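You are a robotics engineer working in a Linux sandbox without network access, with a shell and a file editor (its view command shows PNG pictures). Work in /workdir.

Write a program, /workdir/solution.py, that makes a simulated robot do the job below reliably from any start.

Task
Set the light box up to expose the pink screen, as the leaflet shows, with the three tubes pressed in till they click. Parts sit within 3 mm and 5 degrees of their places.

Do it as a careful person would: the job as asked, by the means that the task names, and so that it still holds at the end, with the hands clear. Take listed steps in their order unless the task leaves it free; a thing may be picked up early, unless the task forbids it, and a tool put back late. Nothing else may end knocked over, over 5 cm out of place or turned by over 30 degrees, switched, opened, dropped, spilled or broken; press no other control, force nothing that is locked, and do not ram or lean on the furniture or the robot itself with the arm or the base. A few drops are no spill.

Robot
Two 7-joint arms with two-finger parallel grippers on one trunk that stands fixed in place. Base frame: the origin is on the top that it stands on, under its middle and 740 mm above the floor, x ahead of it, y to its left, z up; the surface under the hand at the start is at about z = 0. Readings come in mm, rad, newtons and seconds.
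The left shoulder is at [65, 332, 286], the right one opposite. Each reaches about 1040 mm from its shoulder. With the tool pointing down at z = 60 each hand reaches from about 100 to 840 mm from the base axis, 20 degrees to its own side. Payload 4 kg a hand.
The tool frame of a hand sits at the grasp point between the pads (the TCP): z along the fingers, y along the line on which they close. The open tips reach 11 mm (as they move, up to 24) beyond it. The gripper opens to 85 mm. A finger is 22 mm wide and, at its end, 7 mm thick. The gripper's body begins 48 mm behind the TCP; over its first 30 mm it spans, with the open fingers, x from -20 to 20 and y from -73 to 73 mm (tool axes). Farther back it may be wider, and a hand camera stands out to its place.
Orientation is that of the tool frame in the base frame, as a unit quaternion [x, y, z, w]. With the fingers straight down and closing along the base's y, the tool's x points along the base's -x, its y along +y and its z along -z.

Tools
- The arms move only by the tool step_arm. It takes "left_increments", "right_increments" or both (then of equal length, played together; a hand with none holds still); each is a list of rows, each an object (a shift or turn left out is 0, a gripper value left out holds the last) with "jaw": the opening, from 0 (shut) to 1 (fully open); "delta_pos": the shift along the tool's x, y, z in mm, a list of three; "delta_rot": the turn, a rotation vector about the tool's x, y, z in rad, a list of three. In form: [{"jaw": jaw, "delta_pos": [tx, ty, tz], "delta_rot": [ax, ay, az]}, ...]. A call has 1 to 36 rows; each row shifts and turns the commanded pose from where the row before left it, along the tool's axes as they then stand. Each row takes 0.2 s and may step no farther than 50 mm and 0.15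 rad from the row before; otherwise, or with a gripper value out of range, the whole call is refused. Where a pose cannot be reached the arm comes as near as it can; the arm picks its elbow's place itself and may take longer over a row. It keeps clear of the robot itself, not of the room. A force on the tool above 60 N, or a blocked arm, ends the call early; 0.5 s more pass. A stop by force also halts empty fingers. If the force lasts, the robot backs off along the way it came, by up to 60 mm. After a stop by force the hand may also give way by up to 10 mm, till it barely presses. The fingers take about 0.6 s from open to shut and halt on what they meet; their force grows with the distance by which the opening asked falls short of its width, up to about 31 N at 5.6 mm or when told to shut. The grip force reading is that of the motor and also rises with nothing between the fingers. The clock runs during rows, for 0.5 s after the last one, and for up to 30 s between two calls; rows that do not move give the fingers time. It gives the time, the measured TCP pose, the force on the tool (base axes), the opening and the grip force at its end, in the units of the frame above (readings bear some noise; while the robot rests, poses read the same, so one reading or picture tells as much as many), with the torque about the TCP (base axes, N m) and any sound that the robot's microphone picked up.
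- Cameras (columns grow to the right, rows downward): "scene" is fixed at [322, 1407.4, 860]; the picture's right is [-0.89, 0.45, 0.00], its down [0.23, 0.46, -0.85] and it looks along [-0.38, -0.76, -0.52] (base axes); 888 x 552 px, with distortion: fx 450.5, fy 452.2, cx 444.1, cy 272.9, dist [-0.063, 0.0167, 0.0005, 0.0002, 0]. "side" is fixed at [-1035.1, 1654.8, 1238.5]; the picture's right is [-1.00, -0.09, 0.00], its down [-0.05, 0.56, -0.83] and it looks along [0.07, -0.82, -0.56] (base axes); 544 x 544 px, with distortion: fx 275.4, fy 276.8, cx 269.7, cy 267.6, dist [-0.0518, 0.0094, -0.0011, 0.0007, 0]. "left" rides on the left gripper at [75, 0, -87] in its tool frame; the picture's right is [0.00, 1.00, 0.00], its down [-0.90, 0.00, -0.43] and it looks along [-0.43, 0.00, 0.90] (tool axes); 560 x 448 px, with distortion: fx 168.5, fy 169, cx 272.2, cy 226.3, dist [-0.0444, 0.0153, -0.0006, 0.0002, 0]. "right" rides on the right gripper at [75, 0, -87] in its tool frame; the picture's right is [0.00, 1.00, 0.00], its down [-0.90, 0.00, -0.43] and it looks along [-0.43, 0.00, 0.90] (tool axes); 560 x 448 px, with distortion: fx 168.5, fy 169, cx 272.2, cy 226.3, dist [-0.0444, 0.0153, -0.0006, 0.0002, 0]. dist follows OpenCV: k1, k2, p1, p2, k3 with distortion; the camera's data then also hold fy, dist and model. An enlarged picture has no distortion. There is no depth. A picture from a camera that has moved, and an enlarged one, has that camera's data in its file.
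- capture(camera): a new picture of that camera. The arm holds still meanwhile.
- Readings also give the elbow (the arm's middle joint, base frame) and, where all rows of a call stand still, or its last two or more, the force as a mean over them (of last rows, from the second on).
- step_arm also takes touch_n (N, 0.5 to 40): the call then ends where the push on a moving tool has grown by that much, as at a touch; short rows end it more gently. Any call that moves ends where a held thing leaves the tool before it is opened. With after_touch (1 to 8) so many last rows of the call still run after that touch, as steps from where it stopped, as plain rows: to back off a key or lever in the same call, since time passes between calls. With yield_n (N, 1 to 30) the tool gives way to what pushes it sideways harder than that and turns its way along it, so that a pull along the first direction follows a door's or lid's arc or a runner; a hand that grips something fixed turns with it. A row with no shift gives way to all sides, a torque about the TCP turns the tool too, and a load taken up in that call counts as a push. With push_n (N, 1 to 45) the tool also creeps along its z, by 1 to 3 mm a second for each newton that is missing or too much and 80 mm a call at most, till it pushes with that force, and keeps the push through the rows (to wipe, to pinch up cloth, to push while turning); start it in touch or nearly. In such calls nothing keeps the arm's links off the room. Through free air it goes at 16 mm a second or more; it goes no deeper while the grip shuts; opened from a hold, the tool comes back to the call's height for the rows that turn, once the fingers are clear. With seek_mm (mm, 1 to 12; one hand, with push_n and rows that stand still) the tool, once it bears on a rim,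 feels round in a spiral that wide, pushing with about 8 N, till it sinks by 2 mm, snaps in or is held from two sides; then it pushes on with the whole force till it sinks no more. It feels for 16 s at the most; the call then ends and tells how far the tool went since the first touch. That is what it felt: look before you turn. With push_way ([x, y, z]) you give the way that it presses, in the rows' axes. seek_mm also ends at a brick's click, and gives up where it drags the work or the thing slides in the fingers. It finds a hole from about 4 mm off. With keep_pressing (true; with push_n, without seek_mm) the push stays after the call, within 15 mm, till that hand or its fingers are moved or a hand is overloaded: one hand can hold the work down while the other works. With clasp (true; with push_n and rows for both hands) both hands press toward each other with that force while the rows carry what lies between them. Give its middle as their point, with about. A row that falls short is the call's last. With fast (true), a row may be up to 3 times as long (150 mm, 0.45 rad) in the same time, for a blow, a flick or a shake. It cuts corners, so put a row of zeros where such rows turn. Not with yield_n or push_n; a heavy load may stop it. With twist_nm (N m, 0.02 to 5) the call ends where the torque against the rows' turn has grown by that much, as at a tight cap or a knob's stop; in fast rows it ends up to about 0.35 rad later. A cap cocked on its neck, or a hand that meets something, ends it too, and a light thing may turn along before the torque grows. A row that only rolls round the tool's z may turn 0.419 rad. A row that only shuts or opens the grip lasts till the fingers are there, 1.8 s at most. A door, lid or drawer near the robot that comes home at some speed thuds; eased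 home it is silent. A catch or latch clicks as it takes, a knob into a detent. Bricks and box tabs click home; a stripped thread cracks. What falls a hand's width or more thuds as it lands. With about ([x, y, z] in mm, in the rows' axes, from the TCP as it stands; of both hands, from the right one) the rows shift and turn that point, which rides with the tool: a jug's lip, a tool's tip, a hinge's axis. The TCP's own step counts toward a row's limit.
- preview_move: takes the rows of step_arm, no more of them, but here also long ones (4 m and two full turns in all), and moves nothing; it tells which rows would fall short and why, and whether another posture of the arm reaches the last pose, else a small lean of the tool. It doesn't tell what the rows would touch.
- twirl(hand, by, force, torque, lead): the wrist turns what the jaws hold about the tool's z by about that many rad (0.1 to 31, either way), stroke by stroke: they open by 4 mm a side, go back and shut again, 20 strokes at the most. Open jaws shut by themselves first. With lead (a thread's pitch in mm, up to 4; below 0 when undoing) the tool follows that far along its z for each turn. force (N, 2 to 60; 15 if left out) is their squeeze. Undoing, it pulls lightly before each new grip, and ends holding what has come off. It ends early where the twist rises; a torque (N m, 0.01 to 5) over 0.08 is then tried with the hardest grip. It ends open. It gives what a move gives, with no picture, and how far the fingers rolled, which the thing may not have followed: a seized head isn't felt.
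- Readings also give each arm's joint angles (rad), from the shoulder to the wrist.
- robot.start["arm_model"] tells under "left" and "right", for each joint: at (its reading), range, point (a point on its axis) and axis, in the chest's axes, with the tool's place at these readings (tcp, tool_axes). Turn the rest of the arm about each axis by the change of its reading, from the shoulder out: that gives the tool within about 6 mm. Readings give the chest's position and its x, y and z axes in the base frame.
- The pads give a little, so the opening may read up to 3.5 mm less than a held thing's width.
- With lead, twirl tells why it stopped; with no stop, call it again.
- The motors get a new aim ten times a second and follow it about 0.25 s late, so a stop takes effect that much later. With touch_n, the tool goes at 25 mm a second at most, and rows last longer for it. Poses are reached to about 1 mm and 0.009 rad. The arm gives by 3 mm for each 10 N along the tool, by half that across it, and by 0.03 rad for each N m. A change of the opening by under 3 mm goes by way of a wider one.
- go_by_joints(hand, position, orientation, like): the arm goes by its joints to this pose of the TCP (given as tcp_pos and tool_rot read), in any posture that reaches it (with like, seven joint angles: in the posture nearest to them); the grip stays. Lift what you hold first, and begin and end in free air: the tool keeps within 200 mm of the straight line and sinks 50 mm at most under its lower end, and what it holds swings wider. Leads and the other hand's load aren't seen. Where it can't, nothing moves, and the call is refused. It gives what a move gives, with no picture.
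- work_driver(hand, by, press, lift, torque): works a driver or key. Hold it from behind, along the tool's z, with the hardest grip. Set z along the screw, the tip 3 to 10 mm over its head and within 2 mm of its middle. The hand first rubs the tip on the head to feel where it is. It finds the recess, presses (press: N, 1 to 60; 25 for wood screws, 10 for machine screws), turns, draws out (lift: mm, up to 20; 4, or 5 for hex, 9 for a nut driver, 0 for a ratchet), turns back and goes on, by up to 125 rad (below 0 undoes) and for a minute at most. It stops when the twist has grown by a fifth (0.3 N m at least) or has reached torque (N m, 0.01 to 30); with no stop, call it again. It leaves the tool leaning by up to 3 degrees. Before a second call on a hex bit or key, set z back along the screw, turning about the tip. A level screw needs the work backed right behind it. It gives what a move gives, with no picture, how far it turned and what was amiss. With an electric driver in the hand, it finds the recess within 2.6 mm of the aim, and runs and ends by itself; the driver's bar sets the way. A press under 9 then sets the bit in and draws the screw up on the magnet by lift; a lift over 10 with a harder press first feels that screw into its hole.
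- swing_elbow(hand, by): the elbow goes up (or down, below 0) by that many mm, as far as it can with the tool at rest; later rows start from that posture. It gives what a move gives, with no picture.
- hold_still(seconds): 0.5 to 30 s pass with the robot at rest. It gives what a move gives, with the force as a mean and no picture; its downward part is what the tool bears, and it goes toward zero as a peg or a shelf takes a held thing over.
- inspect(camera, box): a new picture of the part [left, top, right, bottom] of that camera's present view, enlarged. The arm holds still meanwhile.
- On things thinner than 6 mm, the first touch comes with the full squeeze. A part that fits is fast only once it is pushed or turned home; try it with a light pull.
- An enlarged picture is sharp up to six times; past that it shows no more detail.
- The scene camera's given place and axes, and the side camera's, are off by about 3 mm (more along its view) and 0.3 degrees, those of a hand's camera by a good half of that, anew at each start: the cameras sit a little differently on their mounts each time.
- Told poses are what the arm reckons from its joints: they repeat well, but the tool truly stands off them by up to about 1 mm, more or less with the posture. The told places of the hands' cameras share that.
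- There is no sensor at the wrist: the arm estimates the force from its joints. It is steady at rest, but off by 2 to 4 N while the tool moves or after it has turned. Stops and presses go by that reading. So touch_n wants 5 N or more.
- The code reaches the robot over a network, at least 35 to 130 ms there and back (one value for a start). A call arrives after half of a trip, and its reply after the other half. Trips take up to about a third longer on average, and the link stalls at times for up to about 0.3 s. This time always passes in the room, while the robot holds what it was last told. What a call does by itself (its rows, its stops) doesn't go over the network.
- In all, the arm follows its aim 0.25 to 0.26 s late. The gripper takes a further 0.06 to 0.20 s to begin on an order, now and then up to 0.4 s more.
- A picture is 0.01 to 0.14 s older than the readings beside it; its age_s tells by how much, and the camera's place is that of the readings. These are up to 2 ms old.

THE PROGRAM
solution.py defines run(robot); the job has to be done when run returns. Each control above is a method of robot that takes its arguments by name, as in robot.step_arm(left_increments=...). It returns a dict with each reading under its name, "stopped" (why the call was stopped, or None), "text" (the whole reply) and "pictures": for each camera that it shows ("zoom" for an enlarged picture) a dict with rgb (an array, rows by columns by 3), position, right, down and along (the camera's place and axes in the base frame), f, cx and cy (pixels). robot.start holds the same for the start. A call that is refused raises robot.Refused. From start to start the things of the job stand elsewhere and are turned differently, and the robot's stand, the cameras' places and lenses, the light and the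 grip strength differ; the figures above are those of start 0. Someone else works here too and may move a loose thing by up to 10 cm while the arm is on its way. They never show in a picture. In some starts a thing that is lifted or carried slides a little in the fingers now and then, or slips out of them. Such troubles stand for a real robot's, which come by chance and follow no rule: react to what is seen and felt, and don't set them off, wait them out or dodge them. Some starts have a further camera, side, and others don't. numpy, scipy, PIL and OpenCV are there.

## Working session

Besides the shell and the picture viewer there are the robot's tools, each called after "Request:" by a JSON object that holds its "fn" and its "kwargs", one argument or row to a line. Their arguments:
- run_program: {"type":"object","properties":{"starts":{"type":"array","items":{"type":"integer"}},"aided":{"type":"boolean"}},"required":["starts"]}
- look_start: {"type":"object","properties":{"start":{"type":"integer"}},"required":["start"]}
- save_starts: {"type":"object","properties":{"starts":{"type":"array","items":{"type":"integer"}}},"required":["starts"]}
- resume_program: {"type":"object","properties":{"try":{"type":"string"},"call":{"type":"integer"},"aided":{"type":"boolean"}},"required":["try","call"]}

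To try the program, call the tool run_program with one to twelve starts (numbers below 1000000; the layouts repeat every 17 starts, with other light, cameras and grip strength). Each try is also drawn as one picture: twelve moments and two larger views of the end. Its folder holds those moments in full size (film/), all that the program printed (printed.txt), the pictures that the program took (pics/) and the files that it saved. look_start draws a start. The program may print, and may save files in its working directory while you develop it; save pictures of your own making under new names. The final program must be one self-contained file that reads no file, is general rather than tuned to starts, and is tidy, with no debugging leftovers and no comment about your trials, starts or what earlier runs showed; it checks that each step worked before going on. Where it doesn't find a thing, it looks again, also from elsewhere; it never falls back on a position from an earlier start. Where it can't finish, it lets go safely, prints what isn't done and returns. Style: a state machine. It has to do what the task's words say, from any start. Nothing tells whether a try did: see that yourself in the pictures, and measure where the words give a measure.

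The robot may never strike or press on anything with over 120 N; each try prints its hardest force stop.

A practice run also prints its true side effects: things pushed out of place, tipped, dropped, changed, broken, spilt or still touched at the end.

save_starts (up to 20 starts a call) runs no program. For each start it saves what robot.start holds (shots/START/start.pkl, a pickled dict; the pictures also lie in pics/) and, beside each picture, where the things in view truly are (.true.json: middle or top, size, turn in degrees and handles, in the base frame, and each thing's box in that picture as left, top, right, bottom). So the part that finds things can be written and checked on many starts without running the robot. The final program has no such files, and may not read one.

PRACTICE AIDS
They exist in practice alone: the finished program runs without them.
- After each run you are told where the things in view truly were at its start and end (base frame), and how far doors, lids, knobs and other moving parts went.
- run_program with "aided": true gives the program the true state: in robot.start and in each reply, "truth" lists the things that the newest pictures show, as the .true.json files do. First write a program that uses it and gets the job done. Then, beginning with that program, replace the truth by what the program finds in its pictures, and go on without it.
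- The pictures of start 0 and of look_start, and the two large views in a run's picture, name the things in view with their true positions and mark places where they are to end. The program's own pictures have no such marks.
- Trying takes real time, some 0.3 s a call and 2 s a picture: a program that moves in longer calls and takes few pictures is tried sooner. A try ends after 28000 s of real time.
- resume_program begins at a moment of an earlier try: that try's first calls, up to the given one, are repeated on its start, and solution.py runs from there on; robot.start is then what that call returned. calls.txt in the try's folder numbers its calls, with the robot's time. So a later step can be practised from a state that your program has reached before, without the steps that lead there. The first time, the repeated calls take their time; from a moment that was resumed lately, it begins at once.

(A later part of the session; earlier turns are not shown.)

Request:
{"fn": "run_program", "kwargs": {
  "starts": [1,6,7,10,13],
  "aided": true
}}

```text
start 1: the program ran to its end; ended at 1715 s after 878 calls; force stops 0; side effects: none; picture: runs/029_start1/film.png
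truly, at the start (base frame, mm): framed film glass middle [437.0, 342.0, 17.0], turned 97.0 degrees; coated screen middle [429.0, -204.0, 21.0], turned -87.0 degrees; pressure pad middle [142.0, -185.0, 40.0], turned -147.0 degrees; ring weight middle [193.0, -316.0, 20.0], turned -14.0 degrees; ring weight middle [313.0, -343.0, 21.0], turned -37.0 degrees; lamp tube middle [217.0, 265.0, 17.0], turned -24.0 degrees; lamp tube middle [148.0, 137.0, 8.0], turned 114.0 degrees; lamp tube middle [157.0, 400.0, 13.0], turned 1.0 degrees; light box middle [361.0, 65.0, 33.0], turned -90.0 degrees; light box leaflet middle [652.0, 47.0, 133.0], turned -90.0 degrees; yellow towel middle [618.0, -311.0, 26.0], its own corners [[628.0, -323.0, 3.0], [631.0, -421.0, 28.0], [616.0, -394.0, 52.0], [680.0, -198.0, 10.0]], 21% lying open; pad board middle [354.0, -208.0, 5.0], turned -87.0 degrees; tube board middle [354.0, 368.0, 12.0], turned -88.0 degrees
truly, at the end (base frame, mm): framed film glass middle [362.0, 65.0, 60.0], turned -90.0 degrees; coated screen middle [362.0, 64.0, 69.0], turned -90.0 degrees; pressure pad middle [361.0, 63.0, 92.0], turned -90.0 degrees; ring weight middle [361.0, 102.0, 100.0], turned 22.0 degrees; ring weight middle [361.0, 25.0, 100.0], turned -173.0 degrees; lamp tube middle [361.0, 65.0, 30.0], turned 90.0 degrees; lamp tube middle [405.0, 65.0, 30.0], turned -90.0 degrees; white tray middle [98.0, -630.0, 18.0], turned -90.0 degrees; folded blue t-shirt middle [130.0, 795.0, 31.0], turned -89.0 degrees; folded blue t-shirt middle [140.0, 799.0, 10.0], turned -91.0 degrees; folded green shorts middle [367.0, -620.0, 24.0], turned -89.0 degrees; folded green shorts middle [359.0, -623.0, 8.0], turned -91.0 degrees; blue t-shirt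 middle [380.0, 682.0, 36.0], its own corners (two of the hem, then the upper outer ends) [[301.0, 683.0, 2.0], [373.0, 693.0, 2.0], [427.0, 590.0, 1.0], [325.0, 765.0, 1.0]], the middle of its top edge [463.0, 669.0, 5.0], 19% lying open
carry: FORCED DROP tube out=18
carry: FORCED DROP tube out=7
the tube is in place
the tube is in place
the tube is in place
carry: FORCED DROP film glass out=113
the film glass is in place
carry: FORCED DROP screen out=-21
the screen is in place
carry: FORCED DROP pad out=-5
approach: go_by_joints was refused: it found no way there; nothing moved
carry: FORCED DROP pad out=-28
the pad is in place
carry: FORCED DROP ring out=45
carry: FORCED DROP ring out=66
the ring is in place
carry: stopped in row 16 (left hand): the held thing left the tool; the commanded pose is now the measured one
the ring is in place
the light box is set up

start 6: the program ran to its end; ended at 2029 s after 1096 calls; force stops 0; side effects: none; picture: runs/029_start6/film.png
truly, at the start (base frame, mm): framed film glass middle [432.0, 519.0, 17.0], turned 3.0 degrees; coated screen middle [387.0, -95.0, 21.0], turned 142.0 degrees; pressure pad middle [146.0, -75.0, 40.0], turned 117.0 degrees; ring weight middle [214.0, -235.0, 23.0], turned -142.0 degrees; ring weight middle [284.0, -254.0, 21.0], turned -117.0 degrees; lamp tube middle [189.0, 192.0, 8.0], turned 85.0 degrees; lamp tube middle [142.0, 535.0, 14.0], turned -44.0 degrees; lamp tube middle [485.0, 216.0, 8.0], turned -80.0 degrees; light box leaflet middle [635.0, 184.0, 133.0], turned -91.0 degrees; light box middle [361.0, 165.0, 33.0], turned -90.0 degrees; tube board middle [323.0, 488.0, 12.0], turned -96.0 degrees; pad board middle [343.0, -125.0, 5.0], turned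 -93.0 degrees; yellow towel middle [618.0, -211.0, 26.0], its own corners [[628.0, -223.0, 3.0], [631.0, -322.0, 28.0], [616.0, -295.0, 52.0], [680.0, -98.0, 10.0]], 21% lying open; blue t-shirt middle [380.0, 782.0, 36.0], its own corners (two of the hem, then the upper outer ends) [[301.0, 782.0, 2.0], [373.0, 793.0, 2.0], [428.0, 690.0, 1.0], [326.0, 865.0, 1.0]], the middle of its top edge [463.0, 769.0, 5.0], 19% lying open
truly, at the end (base frame, mm): framed film glass middle [360.0, 166.0, 60.0], turned -90.0 degrees; coated screen middle [361.0, 166.0, 69.0], turned 90.0 degrees; pressure pad middle [164.0, 140.0, 29.0], turned 74.0 degrees; ring weight middle [230.0, -134.0, 23.0], turned -97.0 degrees; ring weight middle [284.0, -255.0, 21.0], turned -117.0 degrees; lamp tube middle [405.0, 165.0, 30.0], turned 90.0 degrees; white tray middle [98.0, -530.0, 18.0], turned -90.0 degrees; tube board middle [323.0, 492.0, 12.0], turned -97.0 degrees; folded green shorts middle [367.0, -520.0, 24.0], turned -89.0 degrees; folded green shorts middle [359.0, -523.0, 8.0], turned -91.0 degrees
carry: FORCED DROP tube out=10
carry: FORCED DROP tube out=9
check: the tube does not sit right
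the tube is in place
approach: the tube is not in sight
the tube is in place
the tube is in place
carry: FORCED DROP film glass out=15
the film glass is in place
carry: FORCED DROP screen out=95
the screen is in place
carry: FORCED DROP pad out=78
carry: FORCED DROP pad out=-26
survey: not found: pad
survey: not found: pad
not done: pad, ring, ring

start 7: the program ran to its end; ended at 1574 s after 840 calls; force stops 0; side effects: none; picture: runs/029_start7/film.png
truly, at the start (base frame, mm): framed film glass middle [496.0, 316.0, 17.0], turned 14.0 degrees; coated screen middle [413.0, -388.0, 21.0], turned -106.0 degrees; pressure pad middle [220.0, -305.0, 43.0], turned 9.0 degrees; ring weight middle [233.0, -154.0, 14.0], turned 28.0 degrees; ring weight middle [237.0, -454.0, 23.0], turned -140.0 degrees; lamp tube middle [176.0, 97.0, 8.0], turned -100.0 degrees; lamp tube middle [175.0, 238.0, 14.0], turned -147.0 degrees; lamp tube middle [412.0, 96.0, 8.0], turned 0.0 degrees; tube board middle [362.0, 255.0, 12.0], turned -90.0 degrees; light box middle [361.0, -35.0, 33.0], turned -90.0 degrees; light box leaflet middle [648.0, -30.0, 133.0], turned -90.0 degrees; yellow towel middle [618.0, -411.0, 26.0], its own corners [[628.0, -423.0, 3.0], [631.0, -521.0, 28.0], [616.0, -494.0, 52.0], [680.0, -298.0, 10.0]], 21% lying open; pad board middle [341.0, -367.0, 5.0], turned -106.0 degrees
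truly, at the end (base frame, mm): framed film glass middle [361.0, -34.0, 60.0], turned -90.0 degrees; coated screen middle [362.0, -35.0, 69.0], turned -90.0 degrees; pressure pad middle [361.0, -34.0, 92.0], turned 90.0 degrees; ring weight middle [360.0, -71.0, 100.0], turned -103.0 degrees; ring weight middle [362.0, 4.0, 100.0], turned -170.0 degrees; lamp tube middle [361.0, -35.0, 30.0], turned 90.0 degrees; lamp tube middle [317.0, -35.0, 30.0], turned 90.0 degrees; folded blue t-shirt middle [130.0, 695.0, 31.0], turned -89.0 degrees; folded blue t-shirt middle [140.0, 699.0, 10.0], turned -91.0 degrees; white tray middle [98.0, -730.0, 18.0], turned -90.0 degrees; blue t-shirt middle [380.0, 582.0, 36.0], its own corners (two of the hem, then the upper outer ends) [[301.0, 583.0, 2.0], [373.0, 593.0, 2.0], [427.0, 490.0, 1.0], [325.0, 665.0, 1.0]], the middle of its top edge [463.0, 569.0, 5.0], 19% lying open
carry: FORCED DROP tube out=-67
carry: FORCED DROP tube out=-85
the tube is in place
the tube is in place
the tube is in place
carry: FORCED DROP film glass out=-4
the film glass is in place
carry: FORCED DROP screen out=-41
the screen is in place
carry: FORCED DROP pad out=71
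carry: FORCED DROP pad out=-3
the pad is in place
carry: FORCED DROP ring out=-36
carry: FORCED DROP ring out=18
the ring is in place
the ring is in place
the light box is set up

start 10: the program ran to its end; ended at 2214 s after 1009 calls; force stops 0; side effects: none; picture: runs/029_start10/film.png
truly, at the start (base frame, mm): framed film glass middle [499.0, 480.0, 17.0], turned -179.0 degrees; coated screen middle [442.0, -161.0, 21.0], turned -95.0 degrees; pressure pad middle [238.0, -86.0, 43.0], turned 19.0 degrees; ring weight middle [182.0, 72.0, 14.0], turned -72.0 degrees; ring weight middle [48.0, -188.0, 14.0], turned 57.0 degrees; lamp tube middle [376.0, 308.0, 8.0], turned 179.0 degrees; lamp tube middle [269.0, 455.0, 23.0], turned -90.0 degrees; lamp tube middle [181.0, 463.0, 13.0], turned -58.0 degrees; blue t-shirt middle [380.0, 782.0, 36.0], its own corners (two of the hem, then the upper outer ends) [[301.0, 782.0, 2.0], [373.0, 793.0, 2.0], [428.0, 690.0, 1.0], [326.0, 865.0, 1.0]], the middle of its top edge [463.0, 769.0, 5.0], 19% lying open; light box middle [361.0, 165.0, 33.0], turned -90.0 degrees; tube board middle [362.0, 455.0, 12.0], turned -90.0 degrees; pad board middle [367.0, -154.0, 5.0], turned -95.0 degrees; light box leaflet middle [648.0, 170.0, 133.0], turned -90.0 degrees; yellow towel middle [618.0, -211.0, 26.0], its own corners [[628.0, -223.0, 3.0], [631.0, -322.0, 28.0], [616.0, -295.0, 52.0], [680.0, -98.0, 10.0]], 21% lying open
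truly, at the end (base frame, mm): framed film glass middle [362.0, 165.0, 60.0], turned -90.0 degrees; coated screen middle [362.0, 166.0, 69.0], turned -90.0 degrees; pressure pad middle [194.0, 66.0, 29.0], turned 94.0 degrees; ring weight middle [182.0, 72.0, 14.0], turned -72.0 degrees; ring weight middle [170.0, -163.0, 14.0], turned -168.0 degrees; lamp tube middle [317.0, 165.0, 30.0], turned -90.0 degrees; lamp tube middle [405.0, 165.0, 30.0], turned 90.0 degrees; lamp tube middle [361.0, 165.0, 30.0], turned 90.0 degrees; white tray middle [98.0, -530.0, 18.0], turned -90.0 degrees; folded green shorts middle [367.0, -520.0, 24.0], turned -89.0 degrees; folded green shorts middle [359.0, -523.0, 8.0], turned -91.0 degrees; tube board middle [362.0, 455.0, 12.0], turned -90.0 degrees
carry: FORCED DROP tube out=-64
carry: FORCED DROP tube out=-85
the tube is in place
the tube is in place
the tube is in place
carry: FORCED DROP film glass out=-59
the film glass is in place
carry: FORCED DROP screen out=30
the screen is in place
carry: FORCED DROP pad out=114
carry: FORCED DROP pad out=-23
grip: stopped in row 5 (left hand): the held thing left the tool; the commanded pose is now the measured one
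approach: the ring is not in sight
approach: the ring is not in sight
approach: the ring is not in sight
approach: the ring is not in sight
approach: the ring is not in sight
survey: not found: pad
approach: the ring is not in sight
approach: the ring is not in sight
survey: not found: pad
not done: pad, ring, ring

start 13: the program ran to its end; ended at 1806 s after 981 calls; force stops 1, the hardest at 75 N; side effects: none; picture: runs/029_start13/film.png
truly, at the start (base frame, mm): framed film glass middle [491.0, 319.0, 16.0], turned -86.0 degrees; coated screen middle [451.0, -323.0, 21.0], turned -92.0 degrees; pressure pad middle [302.0, -248.0, 43.0], turned 98.0 degrees; ring weight middle [233.0, -453.0, 20.0], turned -174.0 degrees; ring weight middle [156.0, -308.0, 14.0], turned 76.0 degrees; lamp tube middle [161.0, 171.0, 8.0], turned -67.0 degrees; lamp tube middle [321.0, 100.0, 8.0], turned -171.0 degrees; lamp tube middle [346.0, 333.0, 17.0], turned 103.0 degrees; light box leaflet middle [648.0, -30.0, 133.0], turned -90.0 degrees; light box middle [361.0, -35.0, 33.0], turned -90.0 degrees; tube board middle [362.0, 255.0, 12.0], turned -90.0 degrees; pad board middle [376.0, -321.0, 5.0], turned -92.0 degrees; yellow towel middle [618.0, -411.0, 26.0], its own corners [[628.0, -423.0, 3.0], [631.0, -521.0, 28.0], [616.0, -494.0, 52.0], [680.0, -298.0, 10.0]], 21% lying open
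truly, at the end (base frame, mm): framed film glass middle [361.0, -34.0, 60.0], turned -90.0 degrees; coated screen middle [361.0, -33.0, 69.0], turned 90.0 degrees; pressure pad middle [393.0, -219.0, 35.0], turned 176.0 degrees; ring weight middle [410.0, -364.0, 23.0], turned -142.0 degrees; ring weight middle [289.0, -244.0, 23.0], turned 98.0 degrees; lamp tube middle [405.0, -35.0, 30.0], turned 90.0 degrees; lamp tube middle [317.0, -35.0, 30.0], turned 90.0 degrees; lamp tube middle [361.0, -34.0, 31.0], turned 90.0 degrees; folded blue t-shirt middle [130.0, 695.0, 31.0], turned -89.0 degrees; folded blue t-shirt middle [140.0, 699.0, 10.0], turned -91.0 degrees; white tray middle [98.0, -730.0, 18.0], turned -90.0 degrees; blue t-shirt middle [380.0, 582.0, 36.0], its own corners (two of the hem, then the upper outer ends) [[301.0, 583.0, 2.0], [373.0, 593.0, 2.0], [427.0, 490.0, 1.0], [325.0, 665.0, 1.0]], the middle of its top edge [463.0, 569.0, 5.0], 19% lying open
carry: FORCED DROP tube out=15
carry: FORCED DROP tube out=-48
the tube is in place
the tube is in place
the tube is in place
carry: FORCED DROP film glass out=-8
the film glass is in place
grip: stopped in row 5 (right hand): the held thing left the tool; the commanded pose is now the measured one
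carry: FORCED DROP screen out=24
the screen is in place
carry: FORCED DROP pad out=-27
carry: the right hand fell 6 mm and 2 degrees short
put_back: stopped in row 2 (right hand): the force on the tool passed its limit at 75 N (the readings are from after the stop); the commanded pose is now the measured one
carry: the ring has left the fingers
recover: stopped in row 1 (right hand): the held thing left the tool; the commanded pose is now the measured one
grip: the fingers met something 19 mm before their place
grip: the fingers met something 33 mm before their place
not done: pad, ring, ring
```

```bash
cd /workdir && ls && cat dev/build.sh && wc -l src/*.py && ls runs | tail -20
```

```text
dev
pics
runs
shots
solution.py
src
start0
#!/bin/bash
# build.sh [final | drops SALT "{'tube':2,...}"]
cd /workdir
if [ "$1" = final ]; then cat src/p*.py > solution.py
elif [ "$1" = drops ]; then (cat src/p*.py dev/tail.py; echo "_SALT=$2; _NDROP=$3"; cat dev/drops.py) > solution.py
else cat src/p*.py dev/tail.py > solution.py; fi
python -c "import ast;ast.parse(open('solution.py').read())" && wc -l solution.py
   81 src/p1_geometry.py
  343 src/p2_shapes.py
  280 src/p3_vision.py
  107 src/p3b_fallen.py
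  298 src/p4_planning.py
  150 src/p5_arm.py
  615 src/p6_job.py
 1874 total
025_start22
025_start24
025_start27
025_start30
026_start19
026_start23
026_start25
026_start26
026_start28
026_start29
026_start31
026_start32
026_start33
027_start25
028_start25
029_start1
029_start10
029_start13
029_start6
029_start7
```

```bash
cd /workdir && cat src/p1_geometry.py src/p2_shapes.py
```

```text
"""Sets up the light box: tubes, film glass, pink screen, pressure pad and ring weights.

Lengths are in mm, angles in rad unless a name says degrees, poses are 4 x 4 matrices
in the robot's base frame. A part's own frame lies in the middle of its underside with
x along its length; a tube's lies in its centre.
"""
import copy
import itertools
import re
from collections import namedtuple
from functools import cached_property, lru_cache, partial

import cv2
import numpy as np
from scipy.ndimage import gaussian_filter1d
from scipy.spatial.transform import Rotation

X, Y, Z = np.eye(3)
SIDES = {"left": 1, "right": -1}
HANDS = tuple(SIDES)


class Trouble(Exception):
    """A step did not go as planned."""


# ---------------------------------------------------------------- poses

def make_pose(rotation=np.eye(3), position=(0, 0, 0)):
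    pose = np.eye(4)
    pose[:3, :3], pose[:3, 3] = rotation, position
    return pose


def shift(x=0.0, y=0.0, z=0.0):
    return make_pose(position=(x, y, z))


def turn(axis, angle):
    return make_pose(cv2.Rodrigues(np.asarray(axis, float) * angle)[0])


def inverse(pose):
    return make_pose(pose[:3, :3].T, -pose[:3, :3].T @ pose[:3, 3])


def apply(pose, points):
    return np.asarray(points, float) @ pose[:3, :3].T + pose[:3, 3]


def unit(vectors):
    return vectors / np.maximum(np.linalg.norm(vectors, axis=-1, keepdims=True), 1e-9)


def yaw_of(pose):
    return np.arctan2(pose[1, 0], pose[0, 0])


def tilt_of(pose):
    return np.arccos(np.clip(pose[2, 2], -1, 1))


def rotation_between(a, b):
    """The rotation vector from a to b, in a's axes."""
    return Rotation.from_matrix(a[:3, :3].T @ b[:3, :3]).as_rotvec()


def gap_between(a, b):
    """How far two poses differ: (mm, rad)."""
    return np.linalg.norm(a[:3, 3] - b[:3, 3]), np.linalg.norm(rotation_between(a, b))


def blend(a, b, share):
    pose = a @ turn(rotation_between(a, b), share)
    pose[:3, 3] = a[:3, 3] + share * (b[:3, 3] - a[:3, 3])
    return pose


def pointing_down(x, y, z, yaw):
    """The tool upright, with its camera on the side opposite to the direction yaw."""
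    return shift(x, y, z) @ turn(Z, yaw) @ turn(Y, np.pi)


# ---------------------------------------------------------------- shapes

def grid(*ranges, step):
    """Points that fill a block given by its (low, high) ranges."""
    axes = [np.linspace(low, high, int(np.ceil((high - low) / step)) + 1) for low, high in ranges]
    return np.stack(np.meshgrid(*axes), -1).reshape(-1, 3)


def mirrored(points):
    """The points with their mirror images in x and y."""
    return np.concatenate([np.asarray(points, float) * (a, b, 1) for a in (1, -1) for b in (1, -1)])


class Shape:
    """A thing's solids, the edges that show in pictures and its spots of known colour."""

    def __init__(self, name, top=0.0, turns=(0,)):
        self.name = name
        self.top = top                        # height of the face by which it is found
        self.turns = np.radians(turns)        # the yaws that are tried in a search
        self.blocks, self.panes, self.rods, self.spots = [], [], [], []
        self.edges = np.empty((0, 3, 3))      # point, tangent, way to the darker side if known

    def block(self, x, y, z, clear=False):
        (self.panes if clear else self.blocks).append(np.sort(np.array([x, y, z], float)))

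    def frame(self, outer, inner, z):
        for side in (1, -1):
            self.block((side * inner[0], side * outer[0]), (-outer[1], outer[1]), z)
            self.block((-outer[0], outer[0]), (side * inner[1], side * outer[1]), z)

    def rod(self, centre, axis, radius, length):
        self.rods.append((np.array(centre, float), axis, radius, length / 2))

    def line(self, start, end, darker=(0, 0, 0), step=7.0):
        start, end = np.array(start, float), np.array(end, float)
        count = max(4, int(np.linalg.norm(end - start) / step))
        rows = [(start + share * (end - start), unit(end - start), darker)
                for share in (np.arange(count) + 0.5) / count]
        self.edges = np.concatenate([self.edges, rows])

    def rectangle(self, half, z, dark_inside=0, step=7.0):
        x, y = half
        for side in (1, -1):
            self.line((2 - x, side * y, z), (x - 2, side * y, z), -side * dark_inside * Y, step)
            self.line((side * x, 2 - y, z), (side * x, y - 2, z), -side * dark_inside * X, step)

    def circle(self, centre, axis, radius, count, dark_inside=0):
        angles = (np.arange(count)[:, None] + 0.5) * 2 * np.pi / count
        out = np.cos(angles) * Y + np.sin(angles) * np.cross(axis, Y)
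        rows = np.stack([centre + radius * out, np.cross(axis, out), -dark_inside * out], 1)
        self.edges = np.concatenate([self.edges, rows])

    def spot(self, colour, points, wanted=True):
        self.spots.append((colour, np.array(points, float), wanted))

    @property
    def colours(self):
        return sorted({colour for colour, _, _ in self.spots})

    @cached_property
    def bounds(self):
        ends = [np.stack([centre - size, centre + size], 1) for centre, axis, radius, half in self.rods
                for size in [axis * half + (1 - axis) * radius]]
        ends = np.array(ends + self.blocks + self.panes or [np.zeros((3, 2))])
        return np.stack([ends[:, :, 0].min(0), ends[:, :, 1].max(0)], 1)

    @cached_property
    def skin(self):
        """Points all over the thing, for tests of clearance."""
        points = [grid(*block, step=12) for block in self.blocks + self.panes]
        for centre, axis, radius, half in self.rods:
            round_it = [apply(turn(axis, k * np.pi / 6), radius * Y) for k in range(12)] + [np.zeros(3)]
            points += [centre + along * axis + round_it
                       for along in np.linspace(-half, half, int(half / 3) + 2)]
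        return np.concatenate(points)

    @cached_property
    def filling(self):
        """Points that densely fill the thing, as far up as a fallen part may lie."""
        points = grid(*self.bounds.clip(max=[[np.inf], [np.inf], [100]]), step=2.5)
        return points[self.distance(points) < 0.3]

    @cached_property
    def middle(self):
        return self.filling.mean(0)

    @cached_property
    def supports(self):
        """Few points, spread evenly over the thing, on which it may come to lie."""
        chosen, gaps = [self.skin[0]], np.inf
        while len(chosen) < 160 and np.max(gaps) > 7:
            gaps = np.minimum(gaps, np.linalg.norm(self.skin - chosen[-1], axis=1))
            chosen.append(self.skin[gaps.argmax()])
        return np.array(chosen)

    def distance(self, points, opaque_only=False):
        """How far points in the thing's frame lie outside it at least; below 0 inside."""
        def outside(block, p):
            gaps = np.maximum(block[:, 0] - p, p - block[:, 1])
            return np.maximum(np.maximum(gaps[:, 0], gaps[:, 1]), gaps[:, 2])

        result = outside(self.bounds, points)
        near = result < (0 if opaque_only else 60)
        if near.any():
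            p = points[near]
            gaps = [outside(block, p) for block in self.blocks + ([] if opaque_only else self.panes)]
            for centre, axis, radius, half in self.rods:
                along = (p - centre) @ axis
                across = np.sqrt(np.abs(((p - centre) ** 2).sum(1) - along ** 2))
                gaps.append(np.maximum(np.abs(along) - half, across - radius))
            result[near] = np.min(gaps, 0)
        return result

    def edges_from(self, eye):
        """The edges together with the outlines of the round solids as seen from eye."""
        rows = [self.edges]
        for centre, axis, radius, half in self.rods:
            toward = (eye - centre) * (1 - axis)
            share = radius / max(np.linalg.norm(toward), radius)
            toward = unit(toward)
            for side in (1, -1):
                out = share * toward + side * np.sqrt(1 - share ** 2) * np.cross(axis, toward)
                rows.append([(centre + radius * out + along * axis, axis, np.zeros(3))
                             for along in np.linspace(2 - half, half - 2, int(half / 2.5) + 1)])
        return np.concatenate(rows)


BOARD_TOP, RIM, PIN_TOP, PIN_X, PIN_Y = 9.0, 52.0, 65.0, 108.0, 40.0
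CLIP_ROWS, CLIP_HEIGHT = (0.0, 44.0, -44.0), 30.0
PANE_TOP, MESH_TOP, PAD_TOP, PEG_X, PEG_TOP = 5.0, 1.0, 28.0, 38.0, 68.0
HALF_TURN = np.arange(0, 180, 4)


def pins(name="pins"):
    shape = Shape(name, RIM, HALF_TURN)
    for side in (1, -1):
        shape.rod((side * PIN_X, PIN_Y, (RIM + PIN_TOP - 1) / 2), Z, 3.9, PIN_TOP - 1 - RIM)
        shape.circle((side * PIN_X, PIN_Y, PIN_TOP - 1), Z, 3.7, 12)
    return shape


def light_box():
    shape = pins("light box")
    shape.frame((120, 85), (96.6, 73.6), (0, RIM - 0.4))
    shape.rectangle((120, 85), RIM - 0.4)
    shape.rectangle((96.8, 73.8), RIM - 0.4)
    shape.rectangle((120, 85), 0.5, dark_inside=1)
    for side, row in itertools.product((1, -1), CLIP_ROWS):
        shape.block((side * 73, side * 85), (row - 11, row + 11), (0, 43))
        for jaw in (1, -1):
            shape.block((side * 57, side * 69), (row + jaw * 9, row + jaw * 14), (0, 39))
    rim = mirrored([(108, y, RIM) for y in (10, 25, 60, 75)] + [(x, 79, RIM) for x in (15, 45, 75)])
    shape.spot("grey", rim)
    shape.spot("light", rim, wanted=False)
    shape.spot("grey", mirrored([(x, 22, RIM - 10) for x in (10, 30, 50)]))
    return shape


def lamp_tube():
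    shape = Shape("tube", 0, HALF_TURN)
    shape.rod((0, 0, 0), X, 7.5, 108)
    for side in (1, -1):
        shape.rod((side * 62.7, 0, 0), X, 8, 17.6)
        shape.circle((side * 53.8, 0, 0), X, 7.9, 16)
        shape.circle((side * 71.6, 0, 0), X, 7.9, 16)
    for y, z in ((0, 8), (4, 7), (-4, 7)):
        shape.spot("purple", [(x, y, z) for x in range(-48, 49, 8)])
    shape.spot("purple", mirrored([(x, 15, 0) for x in (10, 25, 40)]), wanted=False)
    shape.spot("purple", mirrored([(x, 1, 8) for x in (64, 68)]), wanted=False)
    return shape


def film_glass():
    shape = Shape("film glass", 16, HALF_TURN)
    shape.frame((120, 85), (96, 73), (0, 16))
    shape.block((-96, 96), (-73, 73), (0, PANE_TOP), clear=True)
    shape.rectangle((120, 84.8), 16)
    shape.rectangle((95.9, 73), 16)
    shape.rectangle((120, 85), 0, step=14)
    for side in (1, -1):
        shape.circle((side * PIN_X, PIN_Y, 16), Z, 4.5, 12, dark_inside=1)
    bars = mirrored([(108, y, 16) for y in (10, 25, 60, 75)] + [(x, 79, 16) for x in (15, 45, 75)])
    shape.spot("grey", bars)
    shape.spot("dark", [(side * PIN_X, PIN_Y, 16) for side in (1, -1)])
    shape.spot("dark", [(side * PIN_X, -PIN_Y, 16) for side in (1, -1)], wanted=False)
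    return shape


def pink_screen():
    shape = Shape("screen", 24, HALF_TURN)
    shape.frame((94.5, 71.5), (74.5, 51.5), (0, 24))
    shape.block((-74.5, 74.5), (-51.5, 51.5), (0, MESH_TOP))
    shape.rectangle((94.5, 71.5), 24)
    shape.rectangle((74.8, 51.8), 24)
    shape.rectangle((94.5, 71.5), 1, step=14)
    shape.rectangle((74.5, 51.5), MESH_TOP + 0.7, step=14)
    shape.spot("pink", mirrored([(x, y, MESH_TOP) for x in (10, 30, 50) for y in (10, 28)]))
    shape.spot("wood", mirrored([(85, y, 24) for y in (15, 45)] + [(x, 62, 24) for x in (20, 60)]))
    return shape


def pressure_pad():
    shape = Shape("pad", PAD_TOP, HALF_TURN)
    shape.block((-72.6, 72.6), (-49.6, 49.6), (2, 20))
    shape.block((-70, 70), (-47, 47), (0, PAD_TOP))
    shape.rectangle((70, 47), PAD_TOP, step=5)
    shape.rectangle((72.6, 49.6), 2, dark_inside=1, step=10)
    for side in (1, -1):
        shape.rod((side * PEG_X, 0, (PAD_TOP + PEG_TOP - 1) / 2), Z, 7.7, PEG_TOP - 1 - PAD_TOP)
        shape.circle((side * PEG_X, 0, PEG_TOP - 1), Z, 7.8, 16)
    shape.spot("wood", mirrored([(x, y, PAD_TOP) for x in (10, 35, 60) for y in (20, 38)]))
    shape.spot("dim", mirrored([(73, y, 12) for y in (10, 25, 40)] + [(x, 50, 12) for x in (15, 35, 55)]))
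    return shape


def ring_weight():
    shape = Shape("ring", 28)
    shape.rod((0, 0, 14), Z, 21, 28)
    shape.circle((0, 0, 28), Z, 21, 32)
    shape.circle((0, 0, 28), Z, 8.6, 20, dark_inside=1)
    shape.circle((0, 0, 0), Z, 21, 24)
    shape.circle((0, 0, 0), Z, 8.6, 12, dark_inside=1)
    face = mirrored([(14, 4, 28), (10.5, 10.5, 28), (4, 14, 28)])
    shape.spot("grey", face)
    shape.spot("dark", mirrored([(2.5, 2.5, 28)]))
    shape.spot("dark", face, wanted=False)
    return shape


def lying_ring():
    """A ring on its side, with its frame like a tube's. Its flat faces then mirror the table."""
    shape = Shape("lying ring", 10, HALF_TURN)
    shape.rod((0, 0, 0), X, 21, 28)
    for side in (1, -1):
        shape.circle((side * 14, 0, 0), X, 21, 24)
        shape.circle((side * 14, 0, 0), X, 8.6, 12, dark_inside=1)
    for y, z in ((4, 21), (14, 16)):
        shape.spot("grey", mirrored([(x, y, z) for x in (3, 7, 11)]))
    shape.spot("grey", mirrored([(20, y, 18) for y in (3, 8, 13)]), wanted=False)
    shape.spot("grey", mirrored([(x, 30, 8) for x in (3, 7, 11)]), wanted=False)
    return shape


def board(half, cradles=()):
    shape = Shape("board", BOARD_TOP, np.arange(-110, -69, 2))
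    shape.block((-half[0], half[0]), (-half[1], half[1]), (0, BOARD_TOP))
    shape.rectangle(half, BOARD_TOP, dark_inside=1, step=12)
    for x, y in cradles:
        shape.block((x - 3, x + 3), (y - 11.5, y + 11.5), (9, 12))
        for side in (1, -1):
            shape.block((x - 3, x + 3), (y + side * 8.5, y + side * 11.5), (9, 23))
    along_y, along_x = np.arange(10, half[1], 20), np.arange(10, half[0], 20)
    for inset, wanted in ((8, True), (-8, False)):
        shape.spot("brown", mirrored([(half[0] - inset, y, 9) for y in along_y]
                                     + [(x, half[1] - inset, 9) for x in along_x]), wanted)
    return shape


def leaflet():
    shape = Shape("leaflet", 10, np.arange(-110, -69, 2))
    foot, rise = -96, np.array([0, 186, 265])
    for share in np.linspace(0, 1, 15)[:-1]:
        shape.block((-210, 210), (foot + share * rise[1], -foot), (0, share * rise[2] + 20))
    shape.line((-208, foot, 1), (208, foot, 1), -Y, step=12)
    for side in (1, -1):
        shape.line((side * 210, foot, 0), (side * 210, foot, 0) + 0.8 * rise, step=12)
    shape.spot("paper", [(x, foot, 0) + 0.04 * rise for x in range(-200, 201, 20)])
    shape.spot("paper", [(x, foot - 12, 0) for x in range(-200, 201, 20)], wanted=False)
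    shape.spot("paper", [(x, foot, 0) + 0.04 * rise for x in (-235, -225, 225, 235)], wanted=False)
    return shape


def open_fingers():
    """The outline of the fully open gripper in the tool frame."""
    shape = Shape("fingers")
    outline = [((-10.97, 42.92, 3.27), (-10.98, 42.9, -22.24), Y),
               ((4.95, 42.44, 10.09), (-5.05, 42.52, 10.24), Y),
               ((17.01, 28.46, -50.61), (17.14, 21.21, -59.12), Y),
               ((11.87, 73.96, -43.56), (12.06, 70.71, -67.64), -Y),
               ((-12.23, 62.24, -42.86), (-12.4, 59.09, -67.52), Y),
               ((16.81, 36.24, -59.86), (16.8, 28.54, -68.91), -Y),
               ((9.92, 6.61, -48.73), (9.73, 12.12, -48.33), -Z),
               ((8.52, 32.81, -68.47), (8.23, 35.18, -71.45), -Y)]
    for start, end, darker in outline:
        for flip in (np.array([1, 1, 1]), np.array([1, -1, 1])):
            shape.line(start * flip, end * flip, darker * flip, np.linalg.norm(np.subtract(end, start)) / 8.5)
    return shape


def robot_stand():
    """The arms' columns and, between them, the foot, plate and leaning pole of the mast."""
    shape = Shape("stand")
    shape.rod((0, 0, 45), Z, 46, 90)
    shape.block((-105, 68), (-30, 30), (80, 108))
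    for low, high in ((100, 200), (200, 350), (350, 800)):
        shape.block((5 - high / 4, 45 - low / 4), (-22, 22), (low, high))
    for side in (1, -1):
        shape.rod((60, side * 330, 170), Z, 48, 340)
    return shape


BOX, TUBE, GLASS, SCREEN, PAD, RING = (light_box(), lamp_tube(), film_glass(), pink_screen(),
                                       pressure_pad(), ring_weight())
TUBE_BOARD = board((130, 155), [(x, y) for x in (-60, 60) for y in (-51.5, -93.5, -135.5)])
PAD_BOARD = board((125, 155))
LEAFLET, PINS, FINGERS, STAND, LYING_RING = leaflet(), pins(), open_fingers(), robot_stand(), lying_ring()
AS_RING = turn(Y, np.pi / 2) @ shift(z=-14)       # a ring's own frame in that of a lying ring
FLIP = shift(z=RING.top) @ turn(X, np.pi)         # swaps a ring's faces


class Thing:
    """A shape at a pose, with how well the pictures bore that out (0 to 1)."""

    def __init__(self, shape, pose, score=1.0):
        self.shape, self.pose, self.score = shape, pose, score

    @property
    def position(self):
        return self.pose[:3, 3]

    def distance(self, points, opaque_only=False):
        return self.shape.distance(apply(inverse(self.pose), points), opaque_only)


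def finger_reach(opening):
    """How far the fingertips stand beyond the TCP."""
    return 24.3 - 57.15 + np.sqrt(57.15 ** 2 - (opening / 2 - 5.5) ** 2)


def gripper_blocks(opening):
    """The fingers, their links and the palm as blocks in the tool frame."""
    w, tip = opening / 2, finger_reach(opening)
    inner = max(w / 2, min(w, 7))
    finger = [((-11, 11), (w, w + 7), (tip - 38, tip)),
              ((-8, 8), (w + 7, w + 13), (tip - 40, tip - 6.5)),
              ((-15, 15), (w, w + 27), (tip - 48, tip - 39)),
              ((-19, 19), (inner, min(w + 42, 75)), (tip - 62, tip - 48)),
              ((-19, 19), (inner, 66 + w / 4.7), (-88, tip - 62))]
    other = [(x, (-y[1], -y[0]), z) for x, y, z in finger]
    return finger + other + [((-19, 19), (-42, 42), (-93, -46))]
```

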